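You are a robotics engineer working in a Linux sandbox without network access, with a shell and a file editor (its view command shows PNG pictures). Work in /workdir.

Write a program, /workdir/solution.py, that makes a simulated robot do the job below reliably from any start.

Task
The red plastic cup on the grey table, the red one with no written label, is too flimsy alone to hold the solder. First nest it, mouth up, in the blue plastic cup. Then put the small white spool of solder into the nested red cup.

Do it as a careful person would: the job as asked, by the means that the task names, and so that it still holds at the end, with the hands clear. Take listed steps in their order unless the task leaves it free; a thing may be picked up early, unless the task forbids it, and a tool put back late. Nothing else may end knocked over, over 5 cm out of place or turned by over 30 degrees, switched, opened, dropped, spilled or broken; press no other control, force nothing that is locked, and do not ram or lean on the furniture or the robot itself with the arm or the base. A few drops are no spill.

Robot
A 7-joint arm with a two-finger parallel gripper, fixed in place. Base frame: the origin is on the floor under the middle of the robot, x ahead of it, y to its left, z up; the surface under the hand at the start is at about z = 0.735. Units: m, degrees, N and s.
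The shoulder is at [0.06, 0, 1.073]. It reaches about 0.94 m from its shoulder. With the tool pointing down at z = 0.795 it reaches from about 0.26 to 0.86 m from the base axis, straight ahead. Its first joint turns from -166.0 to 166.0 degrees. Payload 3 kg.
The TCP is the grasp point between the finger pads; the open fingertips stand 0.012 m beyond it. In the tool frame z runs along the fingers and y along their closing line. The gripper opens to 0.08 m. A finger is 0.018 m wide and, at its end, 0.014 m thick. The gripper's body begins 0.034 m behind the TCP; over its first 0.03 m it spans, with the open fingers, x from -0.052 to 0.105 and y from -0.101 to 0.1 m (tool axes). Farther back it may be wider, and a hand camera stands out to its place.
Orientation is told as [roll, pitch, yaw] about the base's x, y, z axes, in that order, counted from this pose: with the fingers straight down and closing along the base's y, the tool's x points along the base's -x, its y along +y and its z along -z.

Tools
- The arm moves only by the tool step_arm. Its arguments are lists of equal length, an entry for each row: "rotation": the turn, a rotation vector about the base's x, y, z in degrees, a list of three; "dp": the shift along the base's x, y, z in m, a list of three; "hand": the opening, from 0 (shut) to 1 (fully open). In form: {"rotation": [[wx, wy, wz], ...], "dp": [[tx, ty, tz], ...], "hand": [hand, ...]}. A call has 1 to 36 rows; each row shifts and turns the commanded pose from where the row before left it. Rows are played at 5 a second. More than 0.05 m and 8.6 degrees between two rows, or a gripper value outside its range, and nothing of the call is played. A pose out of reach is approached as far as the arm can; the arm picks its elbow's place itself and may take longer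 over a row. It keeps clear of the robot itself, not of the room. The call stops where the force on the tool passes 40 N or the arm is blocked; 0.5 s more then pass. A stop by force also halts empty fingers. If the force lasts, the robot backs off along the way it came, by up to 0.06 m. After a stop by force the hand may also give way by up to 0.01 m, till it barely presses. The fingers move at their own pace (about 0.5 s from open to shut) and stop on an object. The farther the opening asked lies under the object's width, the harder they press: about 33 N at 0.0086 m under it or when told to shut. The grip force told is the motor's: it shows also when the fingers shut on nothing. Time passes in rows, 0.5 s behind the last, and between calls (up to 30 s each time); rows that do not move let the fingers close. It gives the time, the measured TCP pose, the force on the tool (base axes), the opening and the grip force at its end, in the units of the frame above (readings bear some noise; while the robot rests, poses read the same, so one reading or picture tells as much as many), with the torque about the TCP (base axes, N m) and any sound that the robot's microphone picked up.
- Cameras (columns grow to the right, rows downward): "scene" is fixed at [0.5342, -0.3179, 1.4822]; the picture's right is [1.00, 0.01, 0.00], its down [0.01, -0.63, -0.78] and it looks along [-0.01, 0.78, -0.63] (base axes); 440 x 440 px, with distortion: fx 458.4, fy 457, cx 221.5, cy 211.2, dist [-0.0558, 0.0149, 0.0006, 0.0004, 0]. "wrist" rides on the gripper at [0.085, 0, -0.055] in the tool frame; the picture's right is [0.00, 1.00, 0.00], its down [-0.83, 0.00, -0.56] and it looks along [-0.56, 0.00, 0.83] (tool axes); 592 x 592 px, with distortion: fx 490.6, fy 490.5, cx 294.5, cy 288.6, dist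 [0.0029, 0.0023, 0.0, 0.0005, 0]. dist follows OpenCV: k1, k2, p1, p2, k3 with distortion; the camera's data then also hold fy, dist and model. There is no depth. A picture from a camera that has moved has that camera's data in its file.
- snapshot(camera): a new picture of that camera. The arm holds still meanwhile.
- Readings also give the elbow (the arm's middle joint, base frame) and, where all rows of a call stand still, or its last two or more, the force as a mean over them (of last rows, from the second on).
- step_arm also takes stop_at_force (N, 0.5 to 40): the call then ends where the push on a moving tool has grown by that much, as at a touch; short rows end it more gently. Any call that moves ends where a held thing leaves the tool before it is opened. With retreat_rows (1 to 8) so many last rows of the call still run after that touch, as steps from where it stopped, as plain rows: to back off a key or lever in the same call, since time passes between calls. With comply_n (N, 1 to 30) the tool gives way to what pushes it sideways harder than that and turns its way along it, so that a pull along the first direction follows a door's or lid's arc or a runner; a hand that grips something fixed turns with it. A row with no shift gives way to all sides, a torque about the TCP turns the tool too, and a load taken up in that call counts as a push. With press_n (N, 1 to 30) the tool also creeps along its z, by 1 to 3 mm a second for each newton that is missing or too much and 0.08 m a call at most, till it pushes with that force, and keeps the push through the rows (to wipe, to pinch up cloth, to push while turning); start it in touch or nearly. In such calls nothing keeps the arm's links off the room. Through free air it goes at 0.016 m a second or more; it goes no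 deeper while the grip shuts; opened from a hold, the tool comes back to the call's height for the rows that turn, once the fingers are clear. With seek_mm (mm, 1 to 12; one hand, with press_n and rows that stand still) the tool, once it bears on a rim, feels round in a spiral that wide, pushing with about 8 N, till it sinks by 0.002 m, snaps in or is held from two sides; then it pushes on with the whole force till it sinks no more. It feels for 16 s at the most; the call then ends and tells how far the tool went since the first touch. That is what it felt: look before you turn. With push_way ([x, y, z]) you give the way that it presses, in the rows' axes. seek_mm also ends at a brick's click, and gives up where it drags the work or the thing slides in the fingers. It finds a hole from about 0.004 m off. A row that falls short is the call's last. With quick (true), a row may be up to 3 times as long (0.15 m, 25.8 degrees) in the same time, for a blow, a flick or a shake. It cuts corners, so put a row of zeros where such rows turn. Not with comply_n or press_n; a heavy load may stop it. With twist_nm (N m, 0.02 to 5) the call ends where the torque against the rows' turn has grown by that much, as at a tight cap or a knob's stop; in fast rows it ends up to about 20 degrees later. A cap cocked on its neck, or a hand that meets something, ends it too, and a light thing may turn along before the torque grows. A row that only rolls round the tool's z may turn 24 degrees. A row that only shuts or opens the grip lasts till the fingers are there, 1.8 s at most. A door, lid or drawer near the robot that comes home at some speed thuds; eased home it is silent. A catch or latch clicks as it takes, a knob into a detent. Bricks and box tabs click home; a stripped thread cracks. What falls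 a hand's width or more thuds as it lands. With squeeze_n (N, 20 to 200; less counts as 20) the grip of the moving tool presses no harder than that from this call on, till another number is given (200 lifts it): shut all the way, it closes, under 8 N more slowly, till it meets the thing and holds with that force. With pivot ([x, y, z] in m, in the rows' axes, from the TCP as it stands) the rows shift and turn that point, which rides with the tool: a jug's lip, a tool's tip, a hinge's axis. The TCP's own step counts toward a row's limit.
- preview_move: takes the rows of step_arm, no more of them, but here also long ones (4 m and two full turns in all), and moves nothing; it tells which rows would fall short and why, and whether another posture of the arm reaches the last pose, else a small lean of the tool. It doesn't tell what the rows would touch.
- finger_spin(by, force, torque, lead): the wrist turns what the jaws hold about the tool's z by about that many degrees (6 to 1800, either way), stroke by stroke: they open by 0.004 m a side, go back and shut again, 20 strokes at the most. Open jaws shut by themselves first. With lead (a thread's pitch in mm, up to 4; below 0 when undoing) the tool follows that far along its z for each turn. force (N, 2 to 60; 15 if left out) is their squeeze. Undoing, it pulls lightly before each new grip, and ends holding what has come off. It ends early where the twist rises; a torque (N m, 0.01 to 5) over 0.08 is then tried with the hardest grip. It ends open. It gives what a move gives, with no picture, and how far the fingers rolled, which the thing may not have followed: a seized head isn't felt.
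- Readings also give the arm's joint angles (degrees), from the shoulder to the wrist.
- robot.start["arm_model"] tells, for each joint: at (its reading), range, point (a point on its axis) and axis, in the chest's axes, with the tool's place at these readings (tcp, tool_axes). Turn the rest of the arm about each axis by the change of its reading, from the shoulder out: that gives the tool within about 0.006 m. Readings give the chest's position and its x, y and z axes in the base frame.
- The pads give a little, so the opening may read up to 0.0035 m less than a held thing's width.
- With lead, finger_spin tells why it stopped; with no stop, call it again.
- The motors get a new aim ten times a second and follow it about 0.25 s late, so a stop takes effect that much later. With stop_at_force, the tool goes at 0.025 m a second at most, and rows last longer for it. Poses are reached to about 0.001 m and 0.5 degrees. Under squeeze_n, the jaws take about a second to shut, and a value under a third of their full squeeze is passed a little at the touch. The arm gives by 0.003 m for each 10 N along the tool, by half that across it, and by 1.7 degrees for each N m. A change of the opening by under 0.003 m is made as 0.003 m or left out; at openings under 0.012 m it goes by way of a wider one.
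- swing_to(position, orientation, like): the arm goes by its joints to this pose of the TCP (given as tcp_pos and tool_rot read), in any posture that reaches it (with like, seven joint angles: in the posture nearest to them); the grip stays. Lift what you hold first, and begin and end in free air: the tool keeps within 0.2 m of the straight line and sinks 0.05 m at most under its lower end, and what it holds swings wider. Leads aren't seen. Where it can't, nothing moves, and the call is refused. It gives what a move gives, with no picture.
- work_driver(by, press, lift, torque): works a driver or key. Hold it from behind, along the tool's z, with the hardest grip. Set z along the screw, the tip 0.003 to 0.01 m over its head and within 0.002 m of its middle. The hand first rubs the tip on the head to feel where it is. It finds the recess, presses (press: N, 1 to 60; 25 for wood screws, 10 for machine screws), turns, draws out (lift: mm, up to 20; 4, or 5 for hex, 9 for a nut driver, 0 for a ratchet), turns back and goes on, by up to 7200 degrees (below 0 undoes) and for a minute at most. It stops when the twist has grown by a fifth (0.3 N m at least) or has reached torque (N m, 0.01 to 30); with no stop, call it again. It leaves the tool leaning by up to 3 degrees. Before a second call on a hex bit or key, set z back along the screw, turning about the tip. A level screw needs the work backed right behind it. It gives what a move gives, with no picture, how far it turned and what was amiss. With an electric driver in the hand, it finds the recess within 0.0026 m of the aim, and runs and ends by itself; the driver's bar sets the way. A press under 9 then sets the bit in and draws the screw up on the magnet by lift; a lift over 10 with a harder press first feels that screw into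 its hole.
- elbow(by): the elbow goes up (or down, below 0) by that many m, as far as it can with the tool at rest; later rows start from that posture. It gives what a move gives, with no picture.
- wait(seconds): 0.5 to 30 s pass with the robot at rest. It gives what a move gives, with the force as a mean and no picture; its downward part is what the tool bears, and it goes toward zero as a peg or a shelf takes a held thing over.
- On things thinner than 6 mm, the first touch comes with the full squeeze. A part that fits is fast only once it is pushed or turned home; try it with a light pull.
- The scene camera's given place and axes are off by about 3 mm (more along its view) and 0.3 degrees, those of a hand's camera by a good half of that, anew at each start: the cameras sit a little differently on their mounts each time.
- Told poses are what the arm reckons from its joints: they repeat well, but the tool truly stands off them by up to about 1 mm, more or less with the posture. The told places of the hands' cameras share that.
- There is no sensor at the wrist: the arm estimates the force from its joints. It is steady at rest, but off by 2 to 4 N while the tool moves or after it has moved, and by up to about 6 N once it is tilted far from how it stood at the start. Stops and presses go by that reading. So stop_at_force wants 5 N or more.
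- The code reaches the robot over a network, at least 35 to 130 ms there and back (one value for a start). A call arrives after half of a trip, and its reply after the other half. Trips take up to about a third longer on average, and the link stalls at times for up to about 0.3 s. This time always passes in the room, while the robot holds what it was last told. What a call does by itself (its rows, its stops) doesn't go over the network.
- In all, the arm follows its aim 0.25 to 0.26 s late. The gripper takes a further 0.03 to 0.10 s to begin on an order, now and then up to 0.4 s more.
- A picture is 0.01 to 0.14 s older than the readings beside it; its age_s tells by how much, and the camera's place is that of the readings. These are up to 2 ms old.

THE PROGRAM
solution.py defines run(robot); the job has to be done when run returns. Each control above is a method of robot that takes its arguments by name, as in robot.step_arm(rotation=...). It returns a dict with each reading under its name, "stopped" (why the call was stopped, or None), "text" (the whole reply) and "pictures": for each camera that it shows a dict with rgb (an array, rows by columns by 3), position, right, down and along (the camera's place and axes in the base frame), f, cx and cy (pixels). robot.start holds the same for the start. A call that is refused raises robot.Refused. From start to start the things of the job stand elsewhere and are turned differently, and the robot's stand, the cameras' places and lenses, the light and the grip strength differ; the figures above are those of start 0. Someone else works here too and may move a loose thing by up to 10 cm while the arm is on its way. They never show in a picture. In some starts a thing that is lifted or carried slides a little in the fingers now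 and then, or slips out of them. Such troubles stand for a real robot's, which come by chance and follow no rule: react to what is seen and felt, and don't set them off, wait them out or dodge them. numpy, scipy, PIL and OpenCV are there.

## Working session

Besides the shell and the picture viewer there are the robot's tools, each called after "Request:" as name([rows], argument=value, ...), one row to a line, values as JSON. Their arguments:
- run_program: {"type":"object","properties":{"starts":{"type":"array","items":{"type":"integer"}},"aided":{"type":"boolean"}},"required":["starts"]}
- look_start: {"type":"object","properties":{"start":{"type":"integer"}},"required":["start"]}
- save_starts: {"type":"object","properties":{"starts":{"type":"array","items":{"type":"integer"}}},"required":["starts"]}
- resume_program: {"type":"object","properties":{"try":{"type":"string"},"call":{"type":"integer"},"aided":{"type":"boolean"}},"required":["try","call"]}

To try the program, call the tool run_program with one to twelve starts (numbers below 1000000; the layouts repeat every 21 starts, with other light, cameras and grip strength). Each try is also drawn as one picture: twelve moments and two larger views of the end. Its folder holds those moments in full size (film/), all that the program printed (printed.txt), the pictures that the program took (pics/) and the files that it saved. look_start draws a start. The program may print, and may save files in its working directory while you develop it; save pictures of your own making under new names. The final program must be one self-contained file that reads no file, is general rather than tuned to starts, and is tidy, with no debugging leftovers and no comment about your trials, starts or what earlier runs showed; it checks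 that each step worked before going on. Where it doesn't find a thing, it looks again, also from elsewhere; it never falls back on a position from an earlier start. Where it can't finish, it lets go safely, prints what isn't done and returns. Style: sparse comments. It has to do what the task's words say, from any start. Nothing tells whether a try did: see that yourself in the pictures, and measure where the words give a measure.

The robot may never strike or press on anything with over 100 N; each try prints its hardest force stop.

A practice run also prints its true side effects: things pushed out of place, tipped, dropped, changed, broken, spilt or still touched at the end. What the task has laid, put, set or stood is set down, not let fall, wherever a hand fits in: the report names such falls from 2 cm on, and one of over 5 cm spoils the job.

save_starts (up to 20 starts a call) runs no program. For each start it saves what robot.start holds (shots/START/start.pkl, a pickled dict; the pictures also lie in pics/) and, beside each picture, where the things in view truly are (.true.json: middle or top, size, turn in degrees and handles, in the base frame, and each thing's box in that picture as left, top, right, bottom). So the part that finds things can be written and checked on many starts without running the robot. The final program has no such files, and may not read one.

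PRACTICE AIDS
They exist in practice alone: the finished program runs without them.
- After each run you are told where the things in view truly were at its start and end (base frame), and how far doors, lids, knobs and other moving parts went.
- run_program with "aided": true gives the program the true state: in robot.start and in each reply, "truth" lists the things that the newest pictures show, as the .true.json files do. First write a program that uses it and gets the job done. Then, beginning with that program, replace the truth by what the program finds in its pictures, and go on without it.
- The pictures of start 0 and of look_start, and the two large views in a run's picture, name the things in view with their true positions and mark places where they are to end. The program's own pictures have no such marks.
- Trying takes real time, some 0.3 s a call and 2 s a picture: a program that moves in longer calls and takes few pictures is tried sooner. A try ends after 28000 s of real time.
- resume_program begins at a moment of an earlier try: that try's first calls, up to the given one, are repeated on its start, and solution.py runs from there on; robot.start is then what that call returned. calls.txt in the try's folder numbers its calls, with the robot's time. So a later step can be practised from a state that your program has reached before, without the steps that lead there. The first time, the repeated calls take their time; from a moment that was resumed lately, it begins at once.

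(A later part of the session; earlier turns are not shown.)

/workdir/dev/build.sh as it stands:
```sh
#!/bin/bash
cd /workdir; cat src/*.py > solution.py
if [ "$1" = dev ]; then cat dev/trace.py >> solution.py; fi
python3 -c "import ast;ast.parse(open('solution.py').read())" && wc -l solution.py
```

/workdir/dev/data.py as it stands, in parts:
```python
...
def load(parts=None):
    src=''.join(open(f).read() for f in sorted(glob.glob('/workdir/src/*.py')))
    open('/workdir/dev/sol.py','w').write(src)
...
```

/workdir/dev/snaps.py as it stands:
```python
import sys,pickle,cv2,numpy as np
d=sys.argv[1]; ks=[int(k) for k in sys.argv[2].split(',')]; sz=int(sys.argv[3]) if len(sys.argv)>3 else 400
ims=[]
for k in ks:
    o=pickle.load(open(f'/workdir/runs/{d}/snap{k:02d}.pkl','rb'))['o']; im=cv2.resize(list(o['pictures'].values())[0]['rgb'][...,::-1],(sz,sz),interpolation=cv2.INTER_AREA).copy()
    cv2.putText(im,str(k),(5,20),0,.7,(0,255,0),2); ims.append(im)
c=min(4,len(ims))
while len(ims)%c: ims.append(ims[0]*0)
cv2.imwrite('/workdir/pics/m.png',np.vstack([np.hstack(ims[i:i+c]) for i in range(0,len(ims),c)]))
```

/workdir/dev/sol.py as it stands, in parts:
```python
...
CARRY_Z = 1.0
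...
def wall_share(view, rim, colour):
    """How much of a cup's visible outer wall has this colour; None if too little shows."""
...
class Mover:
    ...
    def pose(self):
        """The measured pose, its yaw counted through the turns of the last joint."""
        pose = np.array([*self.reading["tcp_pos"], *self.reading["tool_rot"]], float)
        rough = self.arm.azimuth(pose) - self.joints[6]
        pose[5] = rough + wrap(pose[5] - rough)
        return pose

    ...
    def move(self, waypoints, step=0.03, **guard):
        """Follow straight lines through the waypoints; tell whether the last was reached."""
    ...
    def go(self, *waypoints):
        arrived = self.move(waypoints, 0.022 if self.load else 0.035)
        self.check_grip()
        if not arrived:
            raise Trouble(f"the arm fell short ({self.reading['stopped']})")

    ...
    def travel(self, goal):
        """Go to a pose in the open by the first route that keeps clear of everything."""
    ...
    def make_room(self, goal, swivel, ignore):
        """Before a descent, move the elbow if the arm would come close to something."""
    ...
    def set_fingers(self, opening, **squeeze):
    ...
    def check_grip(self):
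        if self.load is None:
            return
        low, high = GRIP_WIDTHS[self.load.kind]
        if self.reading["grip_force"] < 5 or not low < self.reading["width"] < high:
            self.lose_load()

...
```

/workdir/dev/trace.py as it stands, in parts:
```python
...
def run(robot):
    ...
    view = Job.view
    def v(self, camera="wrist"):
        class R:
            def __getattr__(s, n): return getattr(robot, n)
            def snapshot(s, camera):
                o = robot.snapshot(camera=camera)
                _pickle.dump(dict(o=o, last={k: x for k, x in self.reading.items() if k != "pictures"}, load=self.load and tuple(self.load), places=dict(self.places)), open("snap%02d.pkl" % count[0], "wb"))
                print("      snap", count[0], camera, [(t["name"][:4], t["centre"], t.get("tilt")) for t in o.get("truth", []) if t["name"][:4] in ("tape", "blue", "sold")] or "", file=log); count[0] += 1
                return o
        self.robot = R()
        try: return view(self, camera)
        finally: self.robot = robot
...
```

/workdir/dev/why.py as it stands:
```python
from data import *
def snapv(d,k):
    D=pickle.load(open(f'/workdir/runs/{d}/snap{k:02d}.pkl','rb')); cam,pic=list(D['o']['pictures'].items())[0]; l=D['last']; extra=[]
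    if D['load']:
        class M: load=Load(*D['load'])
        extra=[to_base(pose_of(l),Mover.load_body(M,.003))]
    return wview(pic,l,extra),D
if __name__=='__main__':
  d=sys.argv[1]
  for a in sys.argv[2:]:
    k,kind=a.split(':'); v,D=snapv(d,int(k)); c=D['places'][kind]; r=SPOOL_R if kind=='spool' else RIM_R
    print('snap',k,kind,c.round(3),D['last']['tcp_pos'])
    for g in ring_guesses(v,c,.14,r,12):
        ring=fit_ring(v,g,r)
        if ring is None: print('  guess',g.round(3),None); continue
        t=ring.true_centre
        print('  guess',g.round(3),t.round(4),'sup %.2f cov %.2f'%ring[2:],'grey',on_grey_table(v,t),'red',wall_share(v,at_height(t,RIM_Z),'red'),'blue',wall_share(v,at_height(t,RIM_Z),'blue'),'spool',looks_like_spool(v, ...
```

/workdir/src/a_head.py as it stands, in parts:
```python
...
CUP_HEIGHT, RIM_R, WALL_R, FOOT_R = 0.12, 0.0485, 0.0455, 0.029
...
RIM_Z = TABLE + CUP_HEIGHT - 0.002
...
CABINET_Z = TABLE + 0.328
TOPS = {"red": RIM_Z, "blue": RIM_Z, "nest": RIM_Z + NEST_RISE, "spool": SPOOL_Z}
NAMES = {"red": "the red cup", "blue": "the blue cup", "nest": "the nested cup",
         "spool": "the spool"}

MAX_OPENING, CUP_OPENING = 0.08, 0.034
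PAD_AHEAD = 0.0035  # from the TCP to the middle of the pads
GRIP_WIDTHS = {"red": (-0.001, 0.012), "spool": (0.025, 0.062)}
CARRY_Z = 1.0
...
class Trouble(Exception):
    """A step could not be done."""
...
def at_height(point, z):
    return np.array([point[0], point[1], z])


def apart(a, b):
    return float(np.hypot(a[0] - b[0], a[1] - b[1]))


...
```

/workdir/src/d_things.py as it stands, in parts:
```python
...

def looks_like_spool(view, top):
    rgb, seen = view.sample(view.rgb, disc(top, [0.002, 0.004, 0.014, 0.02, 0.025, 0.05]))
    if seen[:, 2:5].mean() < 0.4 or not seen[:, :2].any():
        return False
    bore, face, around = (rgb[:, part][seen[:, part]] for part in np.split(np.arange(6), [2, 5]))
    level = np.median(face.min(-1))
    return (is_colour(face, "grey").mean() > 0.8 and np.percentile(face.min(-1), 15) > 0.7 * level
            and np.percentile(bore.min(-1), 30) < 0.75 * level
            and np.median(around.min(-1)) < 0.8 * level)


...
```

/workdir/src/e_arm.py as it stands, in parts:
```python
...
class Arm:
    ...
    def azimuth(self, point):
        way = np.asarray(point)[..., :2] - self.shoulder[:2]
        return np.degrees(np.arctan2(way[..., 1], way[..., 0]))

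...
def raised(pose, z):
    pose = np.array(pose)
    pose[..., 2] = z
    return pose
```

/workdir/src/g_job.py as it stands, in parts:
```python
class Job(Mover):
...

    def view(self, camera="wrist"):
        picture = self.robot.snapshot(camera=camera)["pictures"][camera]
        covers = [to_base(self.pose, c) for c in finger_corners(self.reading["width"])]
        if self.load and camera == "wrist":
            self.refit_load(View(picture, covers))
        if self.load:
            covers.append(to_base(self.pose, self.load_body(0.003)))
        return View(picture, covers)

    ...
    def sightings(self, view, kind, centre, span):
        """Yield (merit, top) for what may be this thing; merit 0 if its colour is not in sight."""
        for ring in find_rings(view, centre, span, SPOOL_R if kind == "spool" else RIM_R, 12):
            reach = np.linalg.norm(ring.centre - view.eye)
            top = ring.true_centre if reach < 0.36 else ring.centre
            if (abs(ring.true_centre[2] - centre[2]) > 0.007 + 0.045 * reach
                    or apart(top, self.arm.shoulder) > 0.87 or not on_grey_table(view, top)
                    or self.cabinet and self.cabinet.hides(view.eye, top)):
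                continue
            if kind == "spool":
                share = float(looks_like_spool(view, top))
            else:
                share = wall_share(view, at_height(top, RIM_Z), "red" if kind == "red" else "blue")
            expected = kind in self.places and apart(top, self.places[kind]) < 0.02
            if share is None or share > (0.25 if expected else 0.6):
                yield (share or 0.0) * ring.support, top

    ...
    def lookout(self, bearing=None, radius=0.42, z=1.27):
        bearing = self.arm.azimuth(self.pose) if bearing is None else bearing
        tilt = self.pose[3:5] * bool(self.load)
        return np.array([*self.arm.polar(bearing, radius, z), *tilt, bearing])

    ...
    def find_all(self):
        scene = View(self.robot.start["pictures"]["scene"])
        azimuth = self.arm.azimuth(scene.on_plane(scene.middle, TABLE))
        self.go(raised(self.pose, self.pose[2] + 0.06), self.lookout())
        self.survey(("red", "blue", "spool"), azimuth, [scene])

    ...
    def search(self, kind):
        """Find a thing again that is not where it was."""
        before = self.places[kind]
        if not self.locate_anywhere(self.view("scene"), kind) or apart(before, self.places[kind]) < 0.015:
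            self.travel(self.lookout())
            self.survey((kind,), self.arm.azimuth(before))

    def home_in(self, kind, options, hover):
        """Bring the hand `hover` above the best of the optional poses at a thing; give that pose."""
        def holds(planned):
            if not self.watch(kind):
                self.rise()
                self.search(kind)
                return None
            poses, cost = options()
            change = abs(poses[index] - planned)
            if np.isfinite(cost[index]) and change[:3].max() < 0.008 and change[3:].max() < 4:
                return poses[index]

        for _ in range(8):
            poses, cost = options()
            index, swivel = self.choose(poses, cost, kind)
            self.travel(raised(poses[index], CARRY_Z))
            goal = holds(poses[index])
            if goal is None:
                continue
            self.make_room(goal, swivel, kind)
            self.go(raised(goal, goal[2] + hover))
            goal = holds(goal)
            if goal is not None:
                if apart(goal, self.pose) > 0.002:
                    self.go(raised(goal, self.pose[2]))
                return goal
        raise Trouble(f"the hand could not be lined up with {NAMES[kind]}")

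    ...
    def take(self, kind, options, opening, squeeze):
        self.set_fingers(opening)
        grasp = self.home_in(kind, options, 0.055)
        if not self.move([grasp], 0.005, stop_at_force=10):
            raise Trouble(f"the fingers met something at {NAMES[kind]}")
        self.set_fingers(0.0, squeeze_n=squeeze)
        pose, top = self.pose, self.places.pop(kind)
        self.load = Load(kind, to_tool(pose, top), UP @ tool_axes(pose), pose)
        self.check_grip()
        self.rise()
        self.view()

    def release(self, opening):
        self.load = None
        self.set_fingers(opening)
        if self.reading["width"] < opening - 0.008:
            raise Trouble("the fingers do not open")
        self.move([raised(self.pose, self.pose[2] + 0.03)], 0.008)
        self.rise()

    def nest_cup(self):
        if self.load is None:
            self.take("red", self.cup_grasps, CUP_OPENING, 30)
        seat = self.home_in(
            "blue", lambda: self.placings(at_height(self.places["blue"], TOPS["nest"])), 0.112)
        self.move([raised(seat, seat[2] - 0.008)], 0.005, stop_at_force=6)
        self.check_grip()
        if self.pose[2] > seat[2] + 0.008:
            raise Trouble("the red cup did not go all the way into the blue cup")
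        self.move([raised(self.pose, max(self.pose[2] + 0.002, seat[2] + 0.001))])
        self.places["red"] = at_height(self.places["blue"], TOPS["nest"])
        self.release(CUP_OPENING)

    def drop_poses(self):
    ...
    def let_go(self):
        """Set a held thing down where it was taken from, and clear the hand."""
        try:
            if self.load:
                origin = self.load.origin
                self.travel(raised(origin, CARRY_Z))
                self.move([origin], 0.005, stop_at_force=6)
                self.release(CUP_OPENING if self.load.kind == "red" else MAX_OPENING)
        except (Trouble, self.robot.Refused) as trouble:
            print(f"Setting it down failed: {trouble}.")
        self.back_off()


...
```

```bash
cd /workdir && python3 dev/summ.py 015; cut -c1-230 runs/015_start222/log.txt | head -3; cat runs/015_start222/calls.txt | cut -c1-200; echo; grep -E "EXC|squeeze|spool|search" runs/015_start247/log.txt | grep -vE "choose|make_room" | cut -c1-150 | sed -n '4,36p'
```

```text
222 L12 t   5.8 snaps 0 miss 0 search 0 gaps  w  | moved    Not 
228 L18 t  63.7 snaps 15 miss 0 search 0 gaps 034,120,031,201 w 0.0044,0.0572 | moved b3 n7 r5 s3   Done
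229 L19 t  90.7 snaps 22 miss 0 search 0 gaps 031,156,063,063,202 w 0.0030,0.0573,0.0573 | moved b3 n5 r3 s78  ["'the spool is not in the fingers') "] Done
230 L20 t  77.0 snaps 19 miss 1 search 1 gaps 032,168,019,169 w 0.0039,0.0562 | moved b2 n5 r2 s2   Done
232 L1 t  81.2 snaps 22 miss 0 search 0 gaps 036,074,035,033,184 w 0.0025,0.0572 | moved b5 n7 r9 s62   Done
234 L3 t  66.1 snaps 18 miss 0 search 0 gaps 036,149,048,200 w 0.0046,0.0556 | moved b4 n2 r4 s3   Done
235 L4 t  67.1 snaps 16 miss 0 search 0 gaps 033,155,022,114 w 0.0037,0.0570 | moved b3 n5 r4 s5   Done
238 L7 t  72.6 snaps 16 miss 0 search 0 gaps 032,163,028,180 w 0.0029,0.0558 | moved b2 n3 r2 s3   Done
246 L15 t  72.2 snaps 16 miss 0 search 0 gaps 085,156,024,169 w 0.0043,0.0571 | moved b1 n3 r2 s2   Done
247 L16 t 140.6 snaps 32 miss 0 search 0 gaps 082,152,047,031,034,035,031 w 0.0036,0.0571,0.0568,0.0561,0.0561,0.0571 | moved b2 n1 r4 s262 ['0mm/4deg'] ["'the spool is not in the fingers') "] Not 
268 L16 t  80.4 snaps 22 miss 1 search 1 gaps 074,150,043,063,198 w 0.0040,0.0572 | moved b1 n3 r1 s84 ['0mm/5deg']  Done
289 L16 t 104.7 snaps 26 miss 0 search 0 gaps 079,155,047,063,063,202 w 0.0036,0.0570,0.0571 | moved b2 n2 r4 s79  ["'the spool is not in the fingers') "] Done
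  4.9 move (([-0.0936, 0.3898, 1.1564, 0.0, 0.0, 0.0],[-0.094, 0.3908, 1.27, 0.0, 0.0, 111.5118]),0.035)  -> False | [-0.0937, 0.3911, 1.2624, 0.1, -0.1, 104.5] F[-0.2, 0.0, 0.5] w0.0800 g0 J3 -30 
  5.8   move (([-0.0937, 0.3911, 1.2624, 0.1, -0.1, 104.5]),0.02)  -> True | [-0.0938, 0.3911, 1.2623, 0.1, -0.1, 104.4] F[-0.2, 0.0, 0.4] w0.0800 g0 J3 -30 
  5.8  back_off ()  -> None 
1 4.9 s step_arm
2 5.8 s step_arm

 18.5   set_fingers (0) {'squeeze_n': 30} -> None | [0.6413, 0.3846, 0.8436, 7.9, -0.1, 35.4] F[-1.7, 2.5, 0.0] w0.0036 g37 J3 16 
 45.0   locate (view,spool)  -> True [0.56, 0.1211, 0.7645]
 46.9   locate (view,spool)  -> True [0.5595, 0.1215, 0.7645]
 51.3   set_fingers (0) {'squeeze_n': 40} -> None | [0.5597, 0.1213, 0.7631, -0.1, 0.2, 34.7] F[-2.7, -0.2, -1.7] w0.0571 g37 J3 4 
 54.1  take (spool,fn,0.08,40)  -> None 
 57.0 fill_cup ()  -> EXC Trouble('the spool is not in the fingers') 
 65.1   locate (view,spool)  -> True [0.4555, 0.3575, 0.7645]
 66.4   locate (view,spool)  -> True [0.4554, 0.3577, 0.7645]
 69.0   locate (view,spool)  -> True [0.4569, 0.3583, 0.7645]
 71.0   locate (view,spool)  -> True [0.4564, 0.3584, 0.7645]
 75.3   set_fingers (0) {'squeeze_n': 40} -> None | [0.4567, 0.3577, 0.7643, 0.2, 0.0, 89.9] F[-3.0, 0.2, 0.3] w0.0568 g37 J3 14 
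 76.9  take (spool,fn,0.08,40)  -> EXC Trouble('the spool is not in the fingers') 
 76.9 fill_cup ()  -> EXC Trouble('the spool is not in the fingers') 
 86.0   locate (view,spool)  -> True [0.4655, 0.362, 0.7645]
 87.2   locate (view,spool)  -> True [0.4651, 0.3616, 0.7645]
 88.5   locate (view,spool)  -> True [0.4654, 0.3619, 0.7645]
 90.7   locate (view,spool)  -> True [0.4647, 0.3617, 0.7645]
 95.0   set_fingers (0) {'squeeze_n': 40} -> None | [0.464, 0.3616, 0.7636, -0.2, 0.1, 94.8] F[-2.3, 2.0, -0.9] w0.0561 g37 J3 14 
 96.3  take (spool,fn,0.08,40)  -> EXC Trouble('the spool is not in the fingers') 
 96.3 fill_cup ()  -> EXC Trouble('the spool is not in the fingers') 
105.4   locate (view,spool)  -> True [0.4586, 0.3613, 0.7645]
106.7   locate (view,spool)  -> True [0.4585, 0.3613, 0.7645]
108.7   locate (view,spool)  -> True [0.4577, 0.361, 0.7645]
113.3   set_fingers (0) {'squeeze_n': 40} -> None | [0.4573, 0.3603, 0.7634, 0.1, 0.2, 94.9] F[-0.9, 0.9, -0.4] w0.0561 g37 J3 15 
114.6  take (spool,fn,0.08,40)  -> EXC Trouble('the spool is not in the fingers') 
114.6 fill_cup ()  -> EXC Trouble('the spool is not in the fingers') 
123.5   locate (view,spool)  -> True [0.4438, 0.3528, 0.7645]
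124.8   locate (view,spool)  -> True [0.4437, 0.3528, 0.7645]
126.2   locate (view,spool)  -> True [0.4434, 0.3523, 0.7645]
128.2   locate (view,spool)  -> True [0.4428, 0.3525, 0.7645]
132.8   set_fingers (0) {'squeeze_n': 40} -> None | [0.4431, 0.3538, 0.764, 0.1, 0.4, 85.0] F[-2.6, -1.2, -1.0] w0.0571 g37 J3 16 
134.5  take (spool,fn,0.08,40)  -> EXC Trouble('the spool is not in the fingers') 
134.5 fill_cup ()  -> EXC Trouble('the spool is not in the fingers') 
```

```bash
cd /workdir && grep -vE "snap|choose" runs/015_start229/log.txt | awk '$1>26 && $1<42' | cut -c1-235; ls runs/015_start229/film; grep -n "snap" runs/015_start229/log.txt | sed -n '6,11p' | tr '\n' ' '; cd dev; python3 snaps.py 015_start229 5,6,7,8 400
```

```text
 27.0  move (([0.0964, 0.4949, 1.0, -8.1, 0.0, 105.0]),0.022)  -> True | [0.0964, 0.4943, 0.9998, -8.1, 0.3, 105.0] F[0.5, 0.1, -0.2] w0.0030 g23 J3 19 
 27.0  refit_load (view)  -> None ([-0.0001, -0.0457, -0.0014],[0.0, -0.1409, -0.99])
 27.0  locate (view,blue)  -> True [0.142, 0.5049, 0.853]
 27.0  make_room ([0.0985, 0.4932, 0.8722, -8.1, 0.0, 105.0],0,blue)  -> None gap 0.156
 28.1  move (([0.0985, 0.4932, 0.9842, -8.1, 0.0, 105.0]),0.022)  -> True | [0.0984, 0.4929, 0.9835, -8.2, -0.1, 105.4] F[0.8, -0.8, -0.3] w0.0030 g23 J3 19 
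 28.1  refit_load (view)  -> None ([-0.0001, -0.0457, -0.0014],[0.0, -0.1409, -0.99])
 28.1  locate (view,blue)  -> True [0.1419, 0.505, 0.853]
 33.7  move (([0.0984, 0.4933, 0.8642, -8.1, 0.0, 105.0]),0.005) {'stop_at_force': 6} -> False | [0.0986, 0.4939, 0.874, -8.3, -0.2, 104.9] F[0.8, -0.7, 0.9] w0.0026 g23 J3 14 stopped in row 24: the force on the tool changed by as much
 34.5  move (([0.0986, 0.4939, 0.876, -8.3, -0.2, 104.9]))  -> True | [0.0984, 0.4936, 0.8761, -8.2, -0.2, 104.9] F[1.4, -0.4, -0.6] w0.0026 g23 J3 14 
 35.9   set_fingers (0.034)  -> None | [0.0984, 0.4936, 0.8761, -8.3, -0.2, 104.9] F[1.3, -0.3, -0.5] w0.0337 g0 J3 14 
 37.3   move (([0.0984, 0.4936, 0.9061, -8.3, -0.2, 104.9]),0.008)  -> True | [0.0985, 0.4933, 0.906, -8.2, -0.2, 104.9] F[-1.0, -0.5, -0.8] w0.0337 g0 J3 16 
 38.5   move (([0.0985, 0.4933, 1.0, -8.2, -0.2, 104.9]),0.035)  -> True | [0.0984, 0.4932, 1.0002, -8.2, -0.2, 104.9] F[0.8, -0.6, -0.2] w0.0337 g0 J3 17 
 38.5  release (0.034)  -> None 
 38.5 nest_cup ()  -> None 
 39.6  move (([0.1419, 0.505, 1.0, 0.0, 0.0, 105.0]),0.035)  -> True | [0.1429, 0.5058, 1.0001, 0.1, -0.1, 105.1] F[0.3, -0.4, -0.2] w0.0337 g0 J3 13 
 39.6  locate (view,nest)  -> True [0.1072, 0.4925, 0.8865]
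 40.9  locate (view,nest)  -> True [0.1071, 0.4927, 0.8867]
00_0s.png
01_7s.png
02_17s.png
03_24s.png
04_34s.png
05_47s.png
06_52s.png
07_66s.png
08_71s.png
09_78s.png
10_90s.png
11_91s.png
30:      snap 5 wrist  35:      snap 6 wrist  40:      snap 7 wrist  52:      snap 8 wrist  54:      snap 9 wrist  58:      snap 10 wrist  
```

View /workdir/pics/m.png

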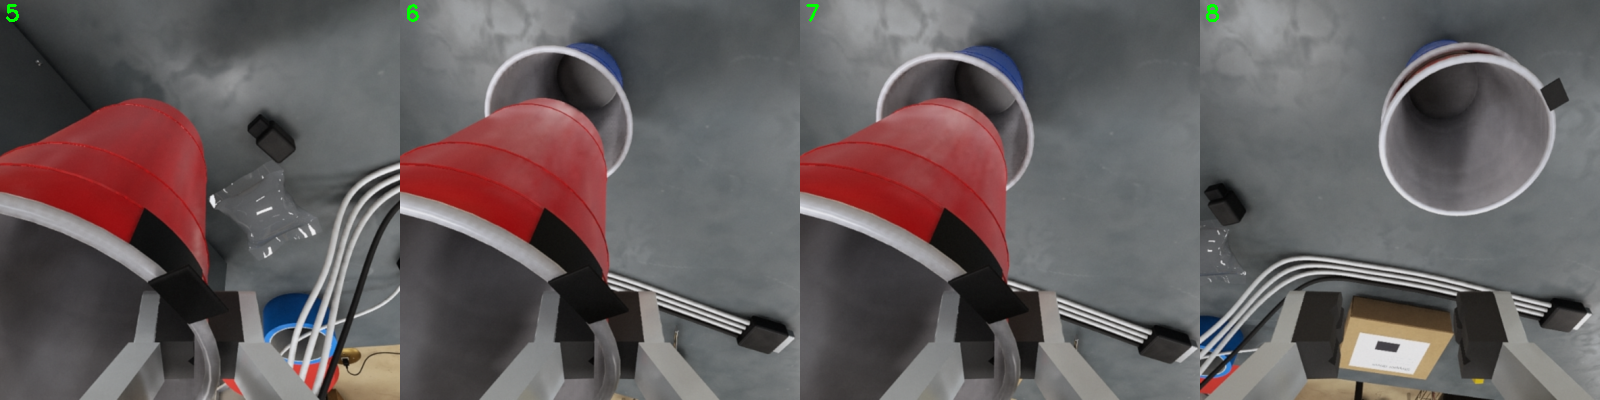

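```bash
cd /workdir && awk '$2>27 && $2<40' runs/015_start229/calls.txt | tr '\n' ';'; cat > solution.py <<'E'
import numpy as np, cv2
def run(robot):
    ims=[]
    def show(tag,r):
        o=robot.snapshot(camera="wrist"); ims.append(o["pictures"]["wrist"]["rgb"][200:592,100:492,::-1])
        print(tag,r["tcp_pos"],r["force"],r["width"],[(t["name"][:4],t["centre"],t.get("tilt")) for t in o["truth"] if t["name"][:4] in("tape","blue")])
    def step(dz,h,n=1): return robot.step_arm(rotation=[[0,0,0]]*n,dp=[[0,0,dz/n]]*n,hand=[h/.08]*n)
    show("stop",robot.start)
    show("up2",step(.002,0))
    show("open",step(0,.034,3))
    for k in range(5): show("rise",step(.006,.034))
    cv2.imwrite("m.png",cv2.resize(np.vstack([np.hstack(ims[:4]),np.hstack(ims[4:8])]),None,fx=.8,fy=.8))
E
```

```text
18 27.1 s snapshot;19 28.1 s step_arm;20 28.2 s snapshot;21 33.7 s step_arm;22 34.5 s step_arm;23 35.9 s step_arm;24 37.3 s step_arm;25 38.5 s step_arm;26 39.6 s step_arm;27 39.7 s snapshot;
```

Request:
resume_program(try="015_start229", call=21, aided=true)

```text
start 229: the program ran to its end; ended at 41 s after 15 calls; force stops 0; side effects: cup is still touched; picture: runs/016_start229/film.png
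truly, at the start (base frame, m): taped plastic cup middle [0.356, 0.616, 0.795], turned 0.0 degrees; blue plastic cup middle [0.143, 0.508, 0.795], turned -17.0 degrees; solder spool middle [0.397, 0.4, 0.75], turned -142.0 degrees; emergency stop button middle [0.512, 0.575, 1.09], slid to 0.0 (shut 0.0, open 0.008); enable button middle [0.526, 0.505, 0.853], slid to -0.0 (shut 0.0, open 0.004); drive cabinet middle [0.537, 0.707, 0.905], turned 17.0 degrees; cabinet mains switch middle [0.527, 0.509, 0.762], turned to 10.0 degrees (shut -10.0, open 10.0)
truly, at the end (base frame, m): taped plastic cup middle [0.119, 0.499, 0.828], turned 27.0 degrees; blue plastic cup middle [0.117, 0.499, 0.799], turned -16.0 degrees; solder spool middle [0.397, 0.4, 0.75], turned -142.0 degrees; inlet connector middle [0.298, 0.689, 0.747], turned 30.0 degrees; motor cable middle [0.164, 0.799, 0.785]; motor cable middle [0.163, 0.809, 0.791]; motor cable middle [0.162, 0.819, 0.798]; motor cable middle [0.165, 0.83, 0.813]; parts bag middle [0.324, 0.773, 0.751]; carton lid middle [0.052, 0.874, 0.77], turned to -0.0 degrees (shut 0.0, open 150.0); small carton middle [0.052, 0.888, 0.753], turned 0.0 degrees; motor connector middle [-0.186, 0.775, 0.745], turned 0.0 degrees
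truly, parts that move: emergency stop button slides from 0 (shut) to 8 (open) mm: 0 at the start, 0 to 0 on the way, 0 at the end; enable button slides from 0 (shut) to 4 (open) mm: -0 at the start, -0 to -0 on the way, -0 at the end; cabinet mains switch turns from -10 (shut) to 10 (open) degrees: 10 at the start, 10 to 10 on the way, 10 at the end; carton lid turns from 0 (shut) to 150 (open) degrees: -0 at the start, -0 to -0 on the way, -0 at the end
stop [0.0984, 0.4938, 0.8742] [0.8, -0.7, 0.9] 0.0026 [('tape', [0.138, 0.504, 0.825], 2), ('blue', [0.14, 0.506, 0.796], 2)]
up2 [0.0983, 0.4936, 0.8762] [1.0, 0.4, -0.2] 0.0026 [('tape', [0.138, 0.504, 0.827], 2), ('blue', [0.14, 0.506, 0.798], 2)]
open [0.0983, 0.4937, 0.8762] [1.3, 0.3, -0.1] 0.0337 [('tape', [0.125, 0.499, 0.824], 0), ('blue', [0.127, 0.5, 0.795], 0)]
rise [0.0985, 0.4934, 0.882] [0.7, -0.2, -0.9] 0.0337 [('tape', [0.12, 0.498, 0.826], 4), ('blue', [0.121, 0.498, 0.797], 4)]
rise [0.0987, 0.4936, 0.8882] [0.5, -0.3, -0.9] 0.0337 [('tape', [0.118, 0.498, 0.827], 8), ('blue', [0.117, 0.498, 0.798], 8)]
rise [0.0985, 0.4935, 0.8942] [0.2, -0.8, -0.9] 0.0337 [('tape', [0.118, 0.499, 0.828], 9), ('blue', [0.117, 0.499, 0.798], 9)]
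rise [0.0985, 0.4937, 0.9] [0.9, -0.3, -1.3] 0.0337 [('tape', [0.119, 0.499, 0.828], 9), ('blue', [0.117, 0.499, 0.799], 9)]
rise [0.0982, 0.4935, 0.9062] [0.4, -0.3, -0.6] 0.0337 [('tape', [0.119, 0.499, 0.828], 9), ('blue', [0.117, 0.499, 0.799], 9)]
```

View /workdir/runs/016_start229/m.png

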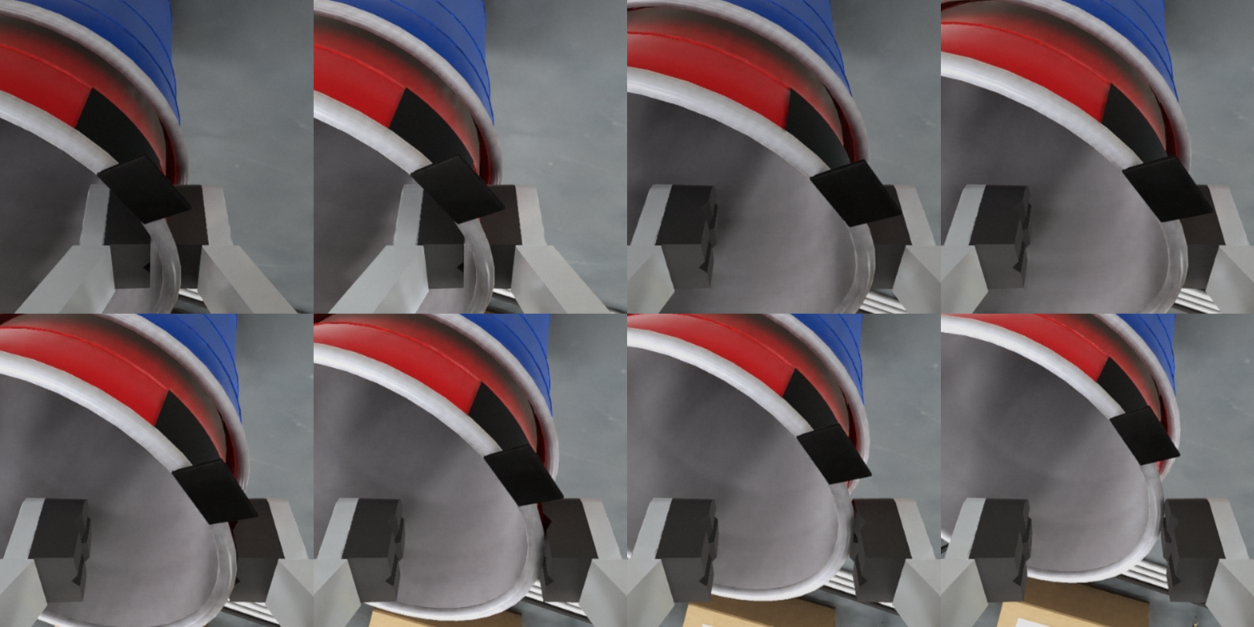

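```bash
cd /workdir && cat > solution.py <<'E'
import numpy as np
def run(robot):
    def show(tag,r):
        o=robot.snapshot(camera="wrist")
        print(tag,r["tcp_pos"][2],r["force"][2],r["width"],[(t["centre"],t.get("tilt")) for t in o["truth"] if t["name"][:4] in("tape","blue")])
    def step(dz,h,n=1): return robot.step_arm(rotation=[[0,0,0]]*n,dp=[[0,0,dz/n]]*n,hand=[h/.08]*n)
    show("open1",step(0,.014,2))
    show("down",step(-.002,.014,1))
    show("open2",step(0,.04,2))
    show("rise",step(.03,.04,4))
E
```

```text
(no output)
```

Request:
resume_program(try="015_start229", call=21, aided=true)

```text
start 229: the program ran to its end; ended at 39 s after 8 calls; force stops 0; side effects: none; picture: runs/017_start229/film.png
truly, at the start (base frame, m): taped plastic cup middle [0.356, 0.616, 0.795], turned 0.0 degrees; blue plastic cup middle [0.143, 0.508, 0.795], turned -17.0 degrees; solder spool middle [0.397, 0.4, 0.75], turned -142.0 degrees; emergency stop button middle [0.512, 0.575, 1.09], slid to 0.0 (shut 0.0, open 0.008); enable button middle [0.526, 0.505, 0.853], slid to -0.0 (shut 0.0, open 0.004); drive cabinet middle [0.537, 0.707, 0.905], turned 17.0 degrees; cabinet mains switch middle [0.527, 0.509, 0.762], turned to 10.0 degrees (shut -10.0, open 10.0)
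truly, at the end (base frame, m): taped plastic cup middle [0.138, 0.502, 0.822], turned 28.0 degrees; blue plastic cup middle [0.141, 0.504, 0.795], turned -17.0 degrees; solder spool middle [0.397, 0.4, 0.75], turned -142.0 degrees; inlet connector middle [0.298, 0.689, 0.747], turned 30.0 degrees; motor cable middle [0.164, 0.799, 0.785]; motor cable middle [0.163, 0.809, 0.791]; motor cable middle [0.162, 0.819, 0.798]; motor cable middle [0.165, 0.83, 0.813]; parts bag middle [0.324, 0.773, 0.751]; carton lid middle [0.052, 0.874, 0.77], turned to -0.0 degrees (shut 0.0, open 150.0); small carton middle [0.052, 0.888, 0.753], turned 0.0 degrees
truly, parts that move: emergency stop button slides from 0 (shut) to 8 (open) mm: 0 at the start, 0 to 0 on the way, 0 at the end; enable button slides from 0 (shut) to 4 (open) mm: -0 at the start, -0 to -0 on the way, -0 at the end; cabinet mains switch turns from -10 (shut) to 10 (open) degrees: 10 at the start, 10 to 10 on the way, 10 at the end; carton lid turns from 0 (shut) to 150 (open) degrees: -0 at the start, -0 to -0 on the way, -0 at the end
open1 0.872 0.9 0.0137 [([0.138, 0.502, 0.822], 0), ([0.141, 0.504, 0.795], 0)]
down 0.8698 0.3 0.0137 [([0.138, 0.502, 0.822], 0), ([0.141, 0.504, 0.795], 0)]
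open2 0.8698 0.3 0.04 [([0.138, 0.502, 0.822], 0), ([0.141, 0.504, 0.795], 0)]
rise 0.9003 -0.1 0.04 [([0.138, 0.502, 0.822], 0), ([0.141, 0.504, 0.795], 0)]
```

```bash
cd /workdir && python3 - <<'E'
p='src/a_head.py'; s=open(p).read()
s=s.replace('''MAX_OPENING, CUP_OPENING = 0.08, 0.034
''','''MAX_OPENING, CUP_OPENING = 0.08, 0.034
RELEASE_OPENINGS = {"red": (0.014, 0.04), "spool": (0.066,)}  # a rim settles between the steps
''')
open(p,'w').write(s)
p='src/g_job.py'; s=open(p).read()
def rep(a,b):
    global s
    assert s.count(a)==1,a
    s=s.replace(a,b)
rep('''    def view(self, camera="wrist"):
''','''    def view(self, camera="wrist", refit=True):
''')
rep('''        if self.load and camera == "wrist":
''','''        if self.load and refit:
''')
rep('self.view("scene")','self.view("scene", refit=False)')
rep('''        bearing = self.arm.azimuth(self.pose) if bearing is None else bearing
''','''        if bearing is None:
            bearing = np.clip(self.arm.azimuth(self.pose), -90.0, 90.0)
''')
rep('''        self.go(raised(self.pose, self.pose[2] + 0.06), self.lookout())
''','''        self.move([raised(self.pose, self.pose[2] + 0.06), self.lookout()])
        if self.pose[2] < CABINET_Z + 0.13:
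            raise Trouble("the arm could not rise to look around")
''')
rep('''    def release(self, opening):
        self.load = None
        self.set_fingers(opening)
        if self.reading["width"] < opening - 0.008:
''','''    def check_target(self, kind):
        """Just before letting go, the blue wall must still show where it was."""
        self.check_grip()
        share = wall_share(self.view(refit=False), at_height(self.places[kind], RIM_Z), "blue")
        if share is not None and share < MIN_SHARE:
            raise Trouble(f"{NAMES[kind]} is no longer under the hand")

    def release(self):
        kind, self.load = self.load.kind, None
        for opening in RELEASE_OPENINGS[kind]:
            self.set_fingers(opening)
        if self.reading["width"] < self.opening - 0.008:
''')
rep('''        self.move([raised(seat, seat[2] - 0.008)], 0.005, stop_at_force=6)
        self.check_grip()
        if self.pose[2] > seat[2] + 0.008:
            raise Trouble("the red cup did not go all the way into the blue cup")
        self.move([raised(self.pose, max(self.pose[2] + 0.002, seat[2] + 0.001))])
        self.places["red"] = at_height(self.places["blue"], TOPS["nest"])
        self.release(CUP_OPENING)
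''','''        lowest = RIM_Z + 0.0165  # keeps the outer fingertip off the blue rim
        self.move([raised(seat, max(seat[2] - 0.01, lowest))], 0.005, stop_at_force=6)
        self.check_target("blue")
        if self.pose[2] > max(seat[2], lowest) + 0.01:
            raise Trouble("the red cup did not go all the way into the blue cup")
        self.places["red"] = at_height(self.places["blue"], TOPS["nest"])
        self.release()
''')
rep('''        self.check_grip()
        self.release(0.066)
''','''        self.check_target("nest")
        self.release()
''')
rep('self.release(CUP_OPENING if self.load.kind == "red" else MAX_OPENING)','self.release()')
rep('''        if self.load is None:
            self.take("red",''','''        if self.load is None:
            if apart(self.places["red"], self.places["blue"]) < RIM_R:
                self.search("red")
                self.search("blue")
            self.take("red",''')
s=s.replace('MIN_SHARE','0.0')
open(p,'w').write(s)
p='dev/trace.py'; s=open(p).read()
s=s.replace('def v(self, camera="wrist"):','def v(self, camera="wrist", refit=True):').replace('try: return view(self, camera)','''try:
            out = view(self, camera, refit)
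            if not refit and camera == "wrist": print("      share", wall_share(out, at_height(self.places.get("nest", self.places.get("blue")), RIM_Z), "blue"), file=log)
            return out''')
open(p,'w').write(s)
E
dev/build.sh dev; for s in 230 268; do grep -B1 -m1 -E "locate \(view,\w+\)  -> False" runs/015_start$s/log.txt; done
```

```text
1001 solution.py
      snap 9 wrist 
 43.0   locate (view,spool)  -> False [0.6254, 0.0532, 0.7645]
      snap 14 wrist 
 55.0   locate (view,spool)  -> False [0.5541, 0.1757, 0.7645]
```

```bash
cd /workdir/dev && python3 why.py 015_start230 9:spool | head -4; python3 why.py 015_start268 14:spool | head -4; python3 snaps.py 015_start230 9 400; cp ../pics/m.png ../pics/a.png; python3 snaps.py 015_start268 13,14 400; python3 -c "
import cv2,numpy as np
cv2.imwrite('/workdir/pics/m.png',np.hstack([cv2.imread('/workdir/pics/a.png'),cv2.imread('/workdir/pics/m.png')]))"
```

```text
snap 9 spool [0.625 0.053 0.765] [0.6266, 0.0535, 0.9996]
  guess [0.625 0.053 0.765] [0.6243 0.0498 0.7667] sup 1.00 cov 0.44 grey True red None blue None spool False
  guess [0.711 0.131 0.765] [0.7364 0.1484 0.7247] sup 0.24 cov 1.00 grey True red 0.05128205128205128 blue 0.0 spool False
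  guess [0.705 0.121 0.765] [0.7368 0.1489 0.7203] sup 0.27 cov 1.00 grey True red 0.05128205128205128 blue 0.0 spool False
snap 14 spool [0.554 0.176 0.765] [0.5588, 0.1248, 0.8177]
  guess [0.552 0.208 0.765] [0.5511 0.2082 0.7634] sup 1.00 cov 0.51 grey True red 0.0 blue 0.0 spool False
  guess [0.538 0.19  0.765] [0.5509 0.208  0.7346] sup 0.72 cov 0.89 grey True red 0.0 blue 0.0 spool False
  guess [0.498 0.166 0.765] None
```

View /workdir/pics/m.png

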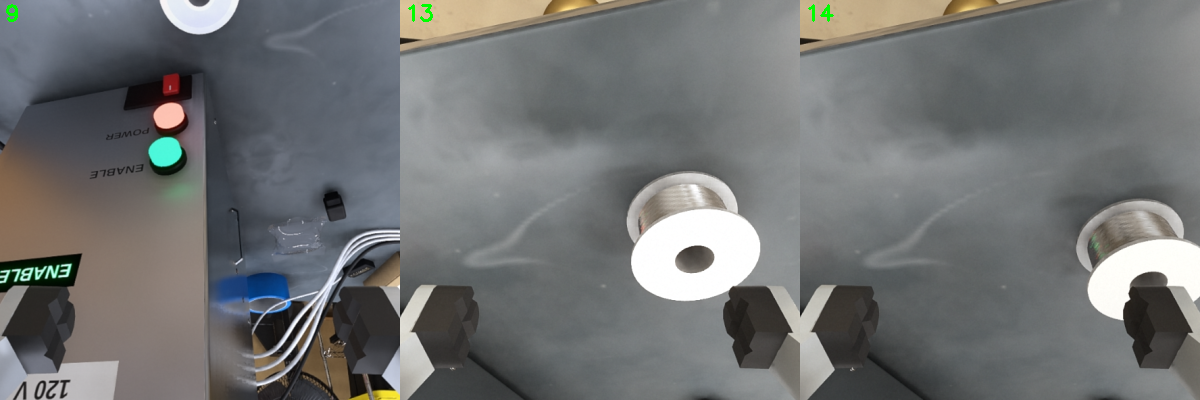

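```bash
cd /workdir && python3 - <<'E'
def edit(p,*pairs):
    s=open(p).read()
    for a,b in pairs:
        assert s.count(a)==1,a
        s=s.replace(a,b)
    open(p,'w').write(s)
edit('src/d_things.py',('''def looks_like_spool(view, top):
''','''def looks_like_spool(view, top):
    """Whether an even white face with a dark bore lies here; None if too little shows."""
'''),('''not seen[:, :2].any():
        return False
''','''seen[:, :2].mean() < 0.5 or not seen[:, 5].any():
        return None
'''))
edit('src/g_job.py',('share = float(looks_like_spool(view, top))','share = looks_like_spool(view, top)'),
('''            self.travel(raised(poses[index], CARRY_Z))
            goal = holds(poses[index])
            if goal is None:
                continue
            self.make_room(goal, swivel, kind)
            self.go(raised(goal, goal[2] + hover))
            goal = holds(goal)
            if goal is not None:
                if apart(goal, self.pose) > 0.002:
''','''            goal = poses[index]
            self.travel(raised(goal, CARRY_Z))
            self.make_room(goal, swivel, kind)
            for height in (0.17, hover):
                self.go(raised(goal, min(goal[2] + height, CARRY_Z)))
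                goal = holds(goal)
                if goal is None:
                    break
            else:
                if apart(goal, self.pose) > 0.002:
'''))
E
dev/build.sh dev
```

```text
1003 solution.py
```

Request:
run_program(starts=[222,229,230,247,289,1,3,39])

```text
start 222: the program ran to its end; ended at 71 s after 50 calls; force stops 0; side effects: none; picture: runs/018_start222/film.png
truly, at the start (base frame, m): taped plastic cup middle [0.306, 0.666, 0.795], turned 0.0 degrees; blue plastic cup middle [0.171, 0.522, 0.795], turned -92.0 degrees; solder spool middle [0.439, 0.462, 0.75], turned 137.0 degrees
truly, at the end (base frame, m): taped plastic cup middle [0.17, 0.522, 0.823], turned 4.0 degrees; blue plastic cup middle [0.173, 0.522, 0.795], turned -91.0 degrees; solder spool middle [0.174, 0.522, 0.795], turned 142.0 degrees; emergency stop button middle [0.462, 0.625, 1.09], slid to 0.0 (shut 0.0, open 0.008); inlet connector middle [0.248, 0.739, 0.747], turned 30.0 degrees; motor cable middle [0.114, 0.849, 0.785]; motor cable middle [0.113, 0.859, 0.791]; drive cabinet middle [0.487, 0.757, 0.905], turned 17.0 degrees; parts bag middle [0.274, 0.823, 0.751]; motor cable middle [0.112, 0.869, 0.798]; motor cable middle [0.115, 0.88, 0.813]
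truly, parts that move: emergency stop button slides from 0 (shut) to 8 (open) mm: 0 at the start, 0 to 0 on the way, 0 at the end; enable button slides from 0 (shut) to 4 (open) mm: -0 at the start, -0 to -0 on the way, -0 at the end; cabinet mains switch turns from -10 (shut) to 10 (open) degrees: 10 at the start, 10 to 10 on the way, 10 at the end
Done: the red cup is nested in the blue cup and holds the spool.

start 229: the program ran to its end; ended at 71 s after 54 calls; force stops 0; side effects: none; picture: runs/018_start229/film.png
truly, at the start (base frame, m): taped plastic cup middle [0.356, 0.616, 0.795], turned 0.0 degrees; blue plastic cup middle [0.143, 0.508, 0.795], turned -17.0 degrees; solder spool middle [0.397, 0.4, 0.75], turned -142.0 degrees; emergency stop button middle [0.512, 0.575, 1.09], slid to 0.0 (shut 0.0, open 0.008); enable button middle [0.526, 0.505, 0.853], slid to -0.0 (shut 0.0, open 0.004); drive cabinet middle [0.537, 0.707, 0.905], turned 17.0 degrees; cabinet mains switch middle [0.527, 0.509, 0.762], turned to 10.0 degrees (shut -10.0, open 10.0)
truly, at the end (base frame, m): taped plastic cup middle [0.133, 0.504, 0.824], turned 29.0 degrees; blue plastic cup middle [0.135, 0.505, 0.795], turned -14.0 degrees; solder spool middle [0.135, 0.507, 0.796], turned -112.0 degrees; inlet connector middle [0.298, 0.689, 0.747], turned 30.0 degrees; motor cable middle [0.164, 0.799, 0.785]; motor cable middle [0.163, 0.809, 0.791]; motor cable middle [0.162, 0.819, 0.798]; motor cable middle [0.165, 0.83, 0.813]; emergency stop button middle [0.512, 0.575, 1.09], slid to 0.0 (shut 0.0, open 0.008); parts bag middle [0.324, 0.773, 0.751]; carton lid middle [0.052, 0.874, 0.77], turned to -0.0 degrees (shut 0.0,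 open 150.0)
truly, parts that move: emergency stop button slides from 0 (shut) to 8 (open) mm: 0 at the start, 0 to 0 on the way, 0 at the end; enable button slides from 0 (shut) to 4 (open) mm: -0 at the start, -0 to -0 on the way, -0 at the end; cabinet mains switch turns from -10 (shut) to 10 (open) degrees: 10 at the start, 10 to 10 on the way, 10 at the end; carton lid turns from 0 (shut) to 150 (open) degrees: -0 at the start, -0 to -0 on the way, -0 at the end
Done: the red cup is nested in the blue cup and holds the spool.

start 230: the program ran to its end; ended at 74 s after 56 calls; force stops 0; side effects: none; picture: runs/018_start230/film.png
truly, at the start (base frame, m): taped plastic cup middle [0.652, 0.29, 0.795], turned -45.0 degrees; blue plastic cup middle [0.394, 0.455, 0.795], turned 138.0 degrees; solder spool middle [0.629, 0.052, 0.75], turned 100.0 degrees; emergency stop button middle [0.733, 0.15, 1.09], slid to 0.0 (shut 0.0, open 0.008); enable button middle [0.693, 0.091, 0.853], slid to -0.0 (shut 0.0, open 0.004)
truly, at the end (base frame, m): taped plastic cup middle [0.389, 0.467, 0.822], turned -69.0 degrees; blue plastic cup middle [0.39, 0.464, 0.795], turned 136.0 degrees; solder spool middle [0.389, 0.465, 0.804], turned 96.0 degrees; motor cable middle [0.646, 0.555, 0.785]; motor cable middle [0.652, 0.563, 0.791]; motor cable middle [0.658, 0.57, 0.798]; motor cable middle [0.669, 0.576, 0.813]; inlet connector middle [0.663, 0.383, 0.747], turned -15.0 degrees; carton lid middle [0.62, 0.687, 0.77], turned to -0.0 degrees (shut 0.0, open 150.0); motor connector middle [0.381, 0.786, 0.745], turned -45.0 degrees; small carton middle [0.629, 0.697, 0.753], turned -45.0 degrees; parts bag middle [0.741, 0.423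, 0.751]; limit switch middle [0.709, 0.607, 0.743], turned -70.0 degrees
truly, parts that move: emergency stop button slides from 0 (shut) to 8 (open) mm: 0 at the start, 0 to 0 on the way, 0 at the end; enable button slides from 0 (shut) to 4 (open) mm: -0 at the start, -0 to -0 on the way, -0 at the end; cabinet mains switch turns from -10 (shut) to 10 (open) degrees: 10 at the start, 10 to 10 on the way, 10 at the end; carton lid turns from 0 (shut) to 150 (open) degrees: -0 at the start, -0 to -0 on the way, -0 at the end
Done: the red cup is nested in the blue cup and holds the spool.

start 247: the program ran to its end; ended at 71 s after 54 calls; force stops 0; side effects: none; picture: runs/018_start247/film.png
truly, at the start (base frame, m): taped plastic cup middle [0.613, 0.423, 0.795], turned 53.0 degrees; blue plastic cup middle [0.375, 0.499, 0.795], turned -69.0 degrees; solder spool middle [0.559, 0.123, 0.75], turned 150.0 degrees; enable button middle [0.729, 0.056, 0.853], slid to -0.0 (shut 0.0, open 0.004); drive cabinet middle [0.88, 0.191, 0.905], turned -28.0 degrees; inlet connector middle [0.698, 0.347, 0.747], turned -15.0 degrees; cabinet mains switch middle [0.733, 0.059, 0.762], turned to 10.0 degrees (shut -10.0, open 10.0)
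truly, at the end (base frame, m): taped plastic cup middle [0.393, 0.488, 0.822], turned 82.0 degrees; blue plastic cup middle [0.393, 0.491, 0.795], turned -70.0 degrees; solder spool middle [0.393, 0.491, 0.804], turned -160.0 degrees; motor cable middle [0.681, 0.52, 0.785]; motor cable middle [0.687, 0.528, 0.791]; motor connector middle [0.417, 0.75, 0.745], turned -45.0 degrees; motor cable middle [0.694, 0.535, 0.798]; motor cable middle [0.704, 0.541, 0.813]; carton lid middle [0.655, 0.652, 0.77], turned to -0.0 degrees (shut 0.0, open 150.0); small carton middle [0.665, 0.662, 0.753], turned -45.0 degrees; inlet connector middle [0.698, 0.347, 0.747], turned -15.0 degrees; screwdriver middle [0.56, 0.768, 0.747], turned -115.0 degrees
truly, parts that move: enable button slides from 0 (shut) to 4 (open) mm: -0 at the start, -0 to -0 on the way, -0 at the end; cabinet mains switch turns from -10 (shut) to 10 (open) degrees: 10 at the start, 10 to 10 on the way, 10 at the end; emergency stop button slides from 0 (shut) to 8 (open) mm: 0 at the start, 0 to 0 on the way, 0 at the end; carton lid turns from 0 (shut) to 150 (open) degrees: -0 at the start, -0 to -0 on the way, -0 at the end
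Done: the red cup is nested in the blue cup and holds the spool.

start 289: the program ran to its end; ended at 80 s after 56 calls; force stops 0; side effects: none; picture: runs/018_start289/film.png
truly, at the start (base frame, m): taped plastic cup middle [0.613, 0.423, 0.795], turned 53.0 degrees; blue plastic cup middle [0.375, 0.499, 0.795], turned -69.0 degrees; solder spool middle [0.559, 0.123, 0.75], turned 150.0 degrees
truly, at the end (base frame, m): taped plastic cup middle [0.376, 0.488, 0.821], turned 85.0 degrees; blue plastic cup middle [0.376, 0.491, 0.795], turned -68.0 degrees; solder spool middle [0.377, 0.49, 0.792], turned 156.0 degrees; motor connector middle [0.416, 0.75, 0.745], turned -45.0 degrees; motor cable middle [0.681, 0.52, 0.785]; motor cable middle [0.687, 0.528, 0.791]; motor cable middle [0.693, 0.535, 0.798]; motor cable middle [0.704, 0.541, 0.813]; carton lid middle [0.655, 0.652, 0.77], turned to -0.0 degrees (shut 0.0, open 150.0); small carton middle [0.664, 0.662, 0.753], turned -45.0 degrees; inlet connector middle [0.698, 0.348, 0.747], turned -15.0 degrees; screwdriver middle [0.559, 0.769, 0.747], turned -115.0 degrees
truly, parts that move: emergency stop button slides from 0 (shut) to 8 (open) mm: 0 at the start, 0 to 0 on the way, 0 at the end; carton lid turns from 0 (shut) to 150 (open) degrees: -0 at the start, -0 to -0 on the way, -0 at the end; enable button slides from 0 (shut) to 4 (open) mm: -0 at the start, -0 to -0 on the way, -0 at the end; cabinet mains switch turns from -10 (shut) to 10 (open) degrees: 10 at the start, 10 to 10 on the way, 10 at the end
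Done: the red cup is nested in the blue cup and holds the spool.

start 1: the program ran to its end; ended at 4 s after 2 calls; force stops 0; side effects: none; picture: runs/018_start1/film.png
truly, at the start (base frame, m): taped plastic cup middle [0.306, 0.666, 0.795], turned 0.0 degrees; blue plastic cup middle [0.054, 0.579, 0.795], turned -115.0 degrees; solder spool middle [0.181, 0.586, 0.75], turned 49.0 degrees
truly, at the end (base frame, m): taped plastic cup middle [0.306, 0.666, 0.795], turned 0.0 degrees; blue plastic cup middle [0.054, 0.579, 0.795], turned -115.0 degrees; solder spool middle [0.181, 0.586, 0.75], turned 49.0 degrees
Not done: nesting the red cup in the blue cup and putting the spool into the nested cup, because the arm could not rise to look around.

start 3: the program ran to its end; ended at 6 s after 28 calls; force stops 0; side effects: none; picture: runs/018_start3/film.png
truly, at the start (base frame, m): taped plastic cup middle [0.306, 0.666, 0.795], turned 0.0 degrees; blue plastic cup middle [0.014, 0.658, 0.795], turned 27.0 degrees; solder spool middle [0.183, 0.543, 0.75], turned -124.0 degrees
truly, at the end (base frame, m): taped plastic cup middle [0.306, 0.666, 0.795], turned 0.0 degrees; blue plastic cup middle [0.014, 0.658, 0.795], turned 27.0 degrees; solder spool middle [0.183, 0.543, 0.75], turned -124.0 degrees
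Not done: nesting the red cup in the blue cup and putting the spool into the nested cup, because the blue cup and the red cup and the spool could not be found.

start 39: the program ran to its end; ended at 2 s after 2 calls; force stops 0; side effects: none; picture: runs/018_start39/film.png
truly, at the start (base frame, m): taped plastic cup middle [0.356, 0.666, 0.795], turned 0.0 degrees; blue plastic cup middle [0.033, 0.517, 0.795], turned -108.0 degrees; solder spool middle [0.201, 0.466, 0.75], turned -176.0 degrees
truly, at the end (base frame, m): taped plastic cup middle [0.356, 0.666, 0.795], turned 0.0 degrees; blue plastic cup middle [0.033, 0.517, 0.795], turned -108.0 degrees; solder spool middle [0.201, 0.466, 0.75], turned -176.0 degrees
Not done: nesting the red cup in the blue cup and putting the spool into the nested cup, because the arm could not rise to look around.
```

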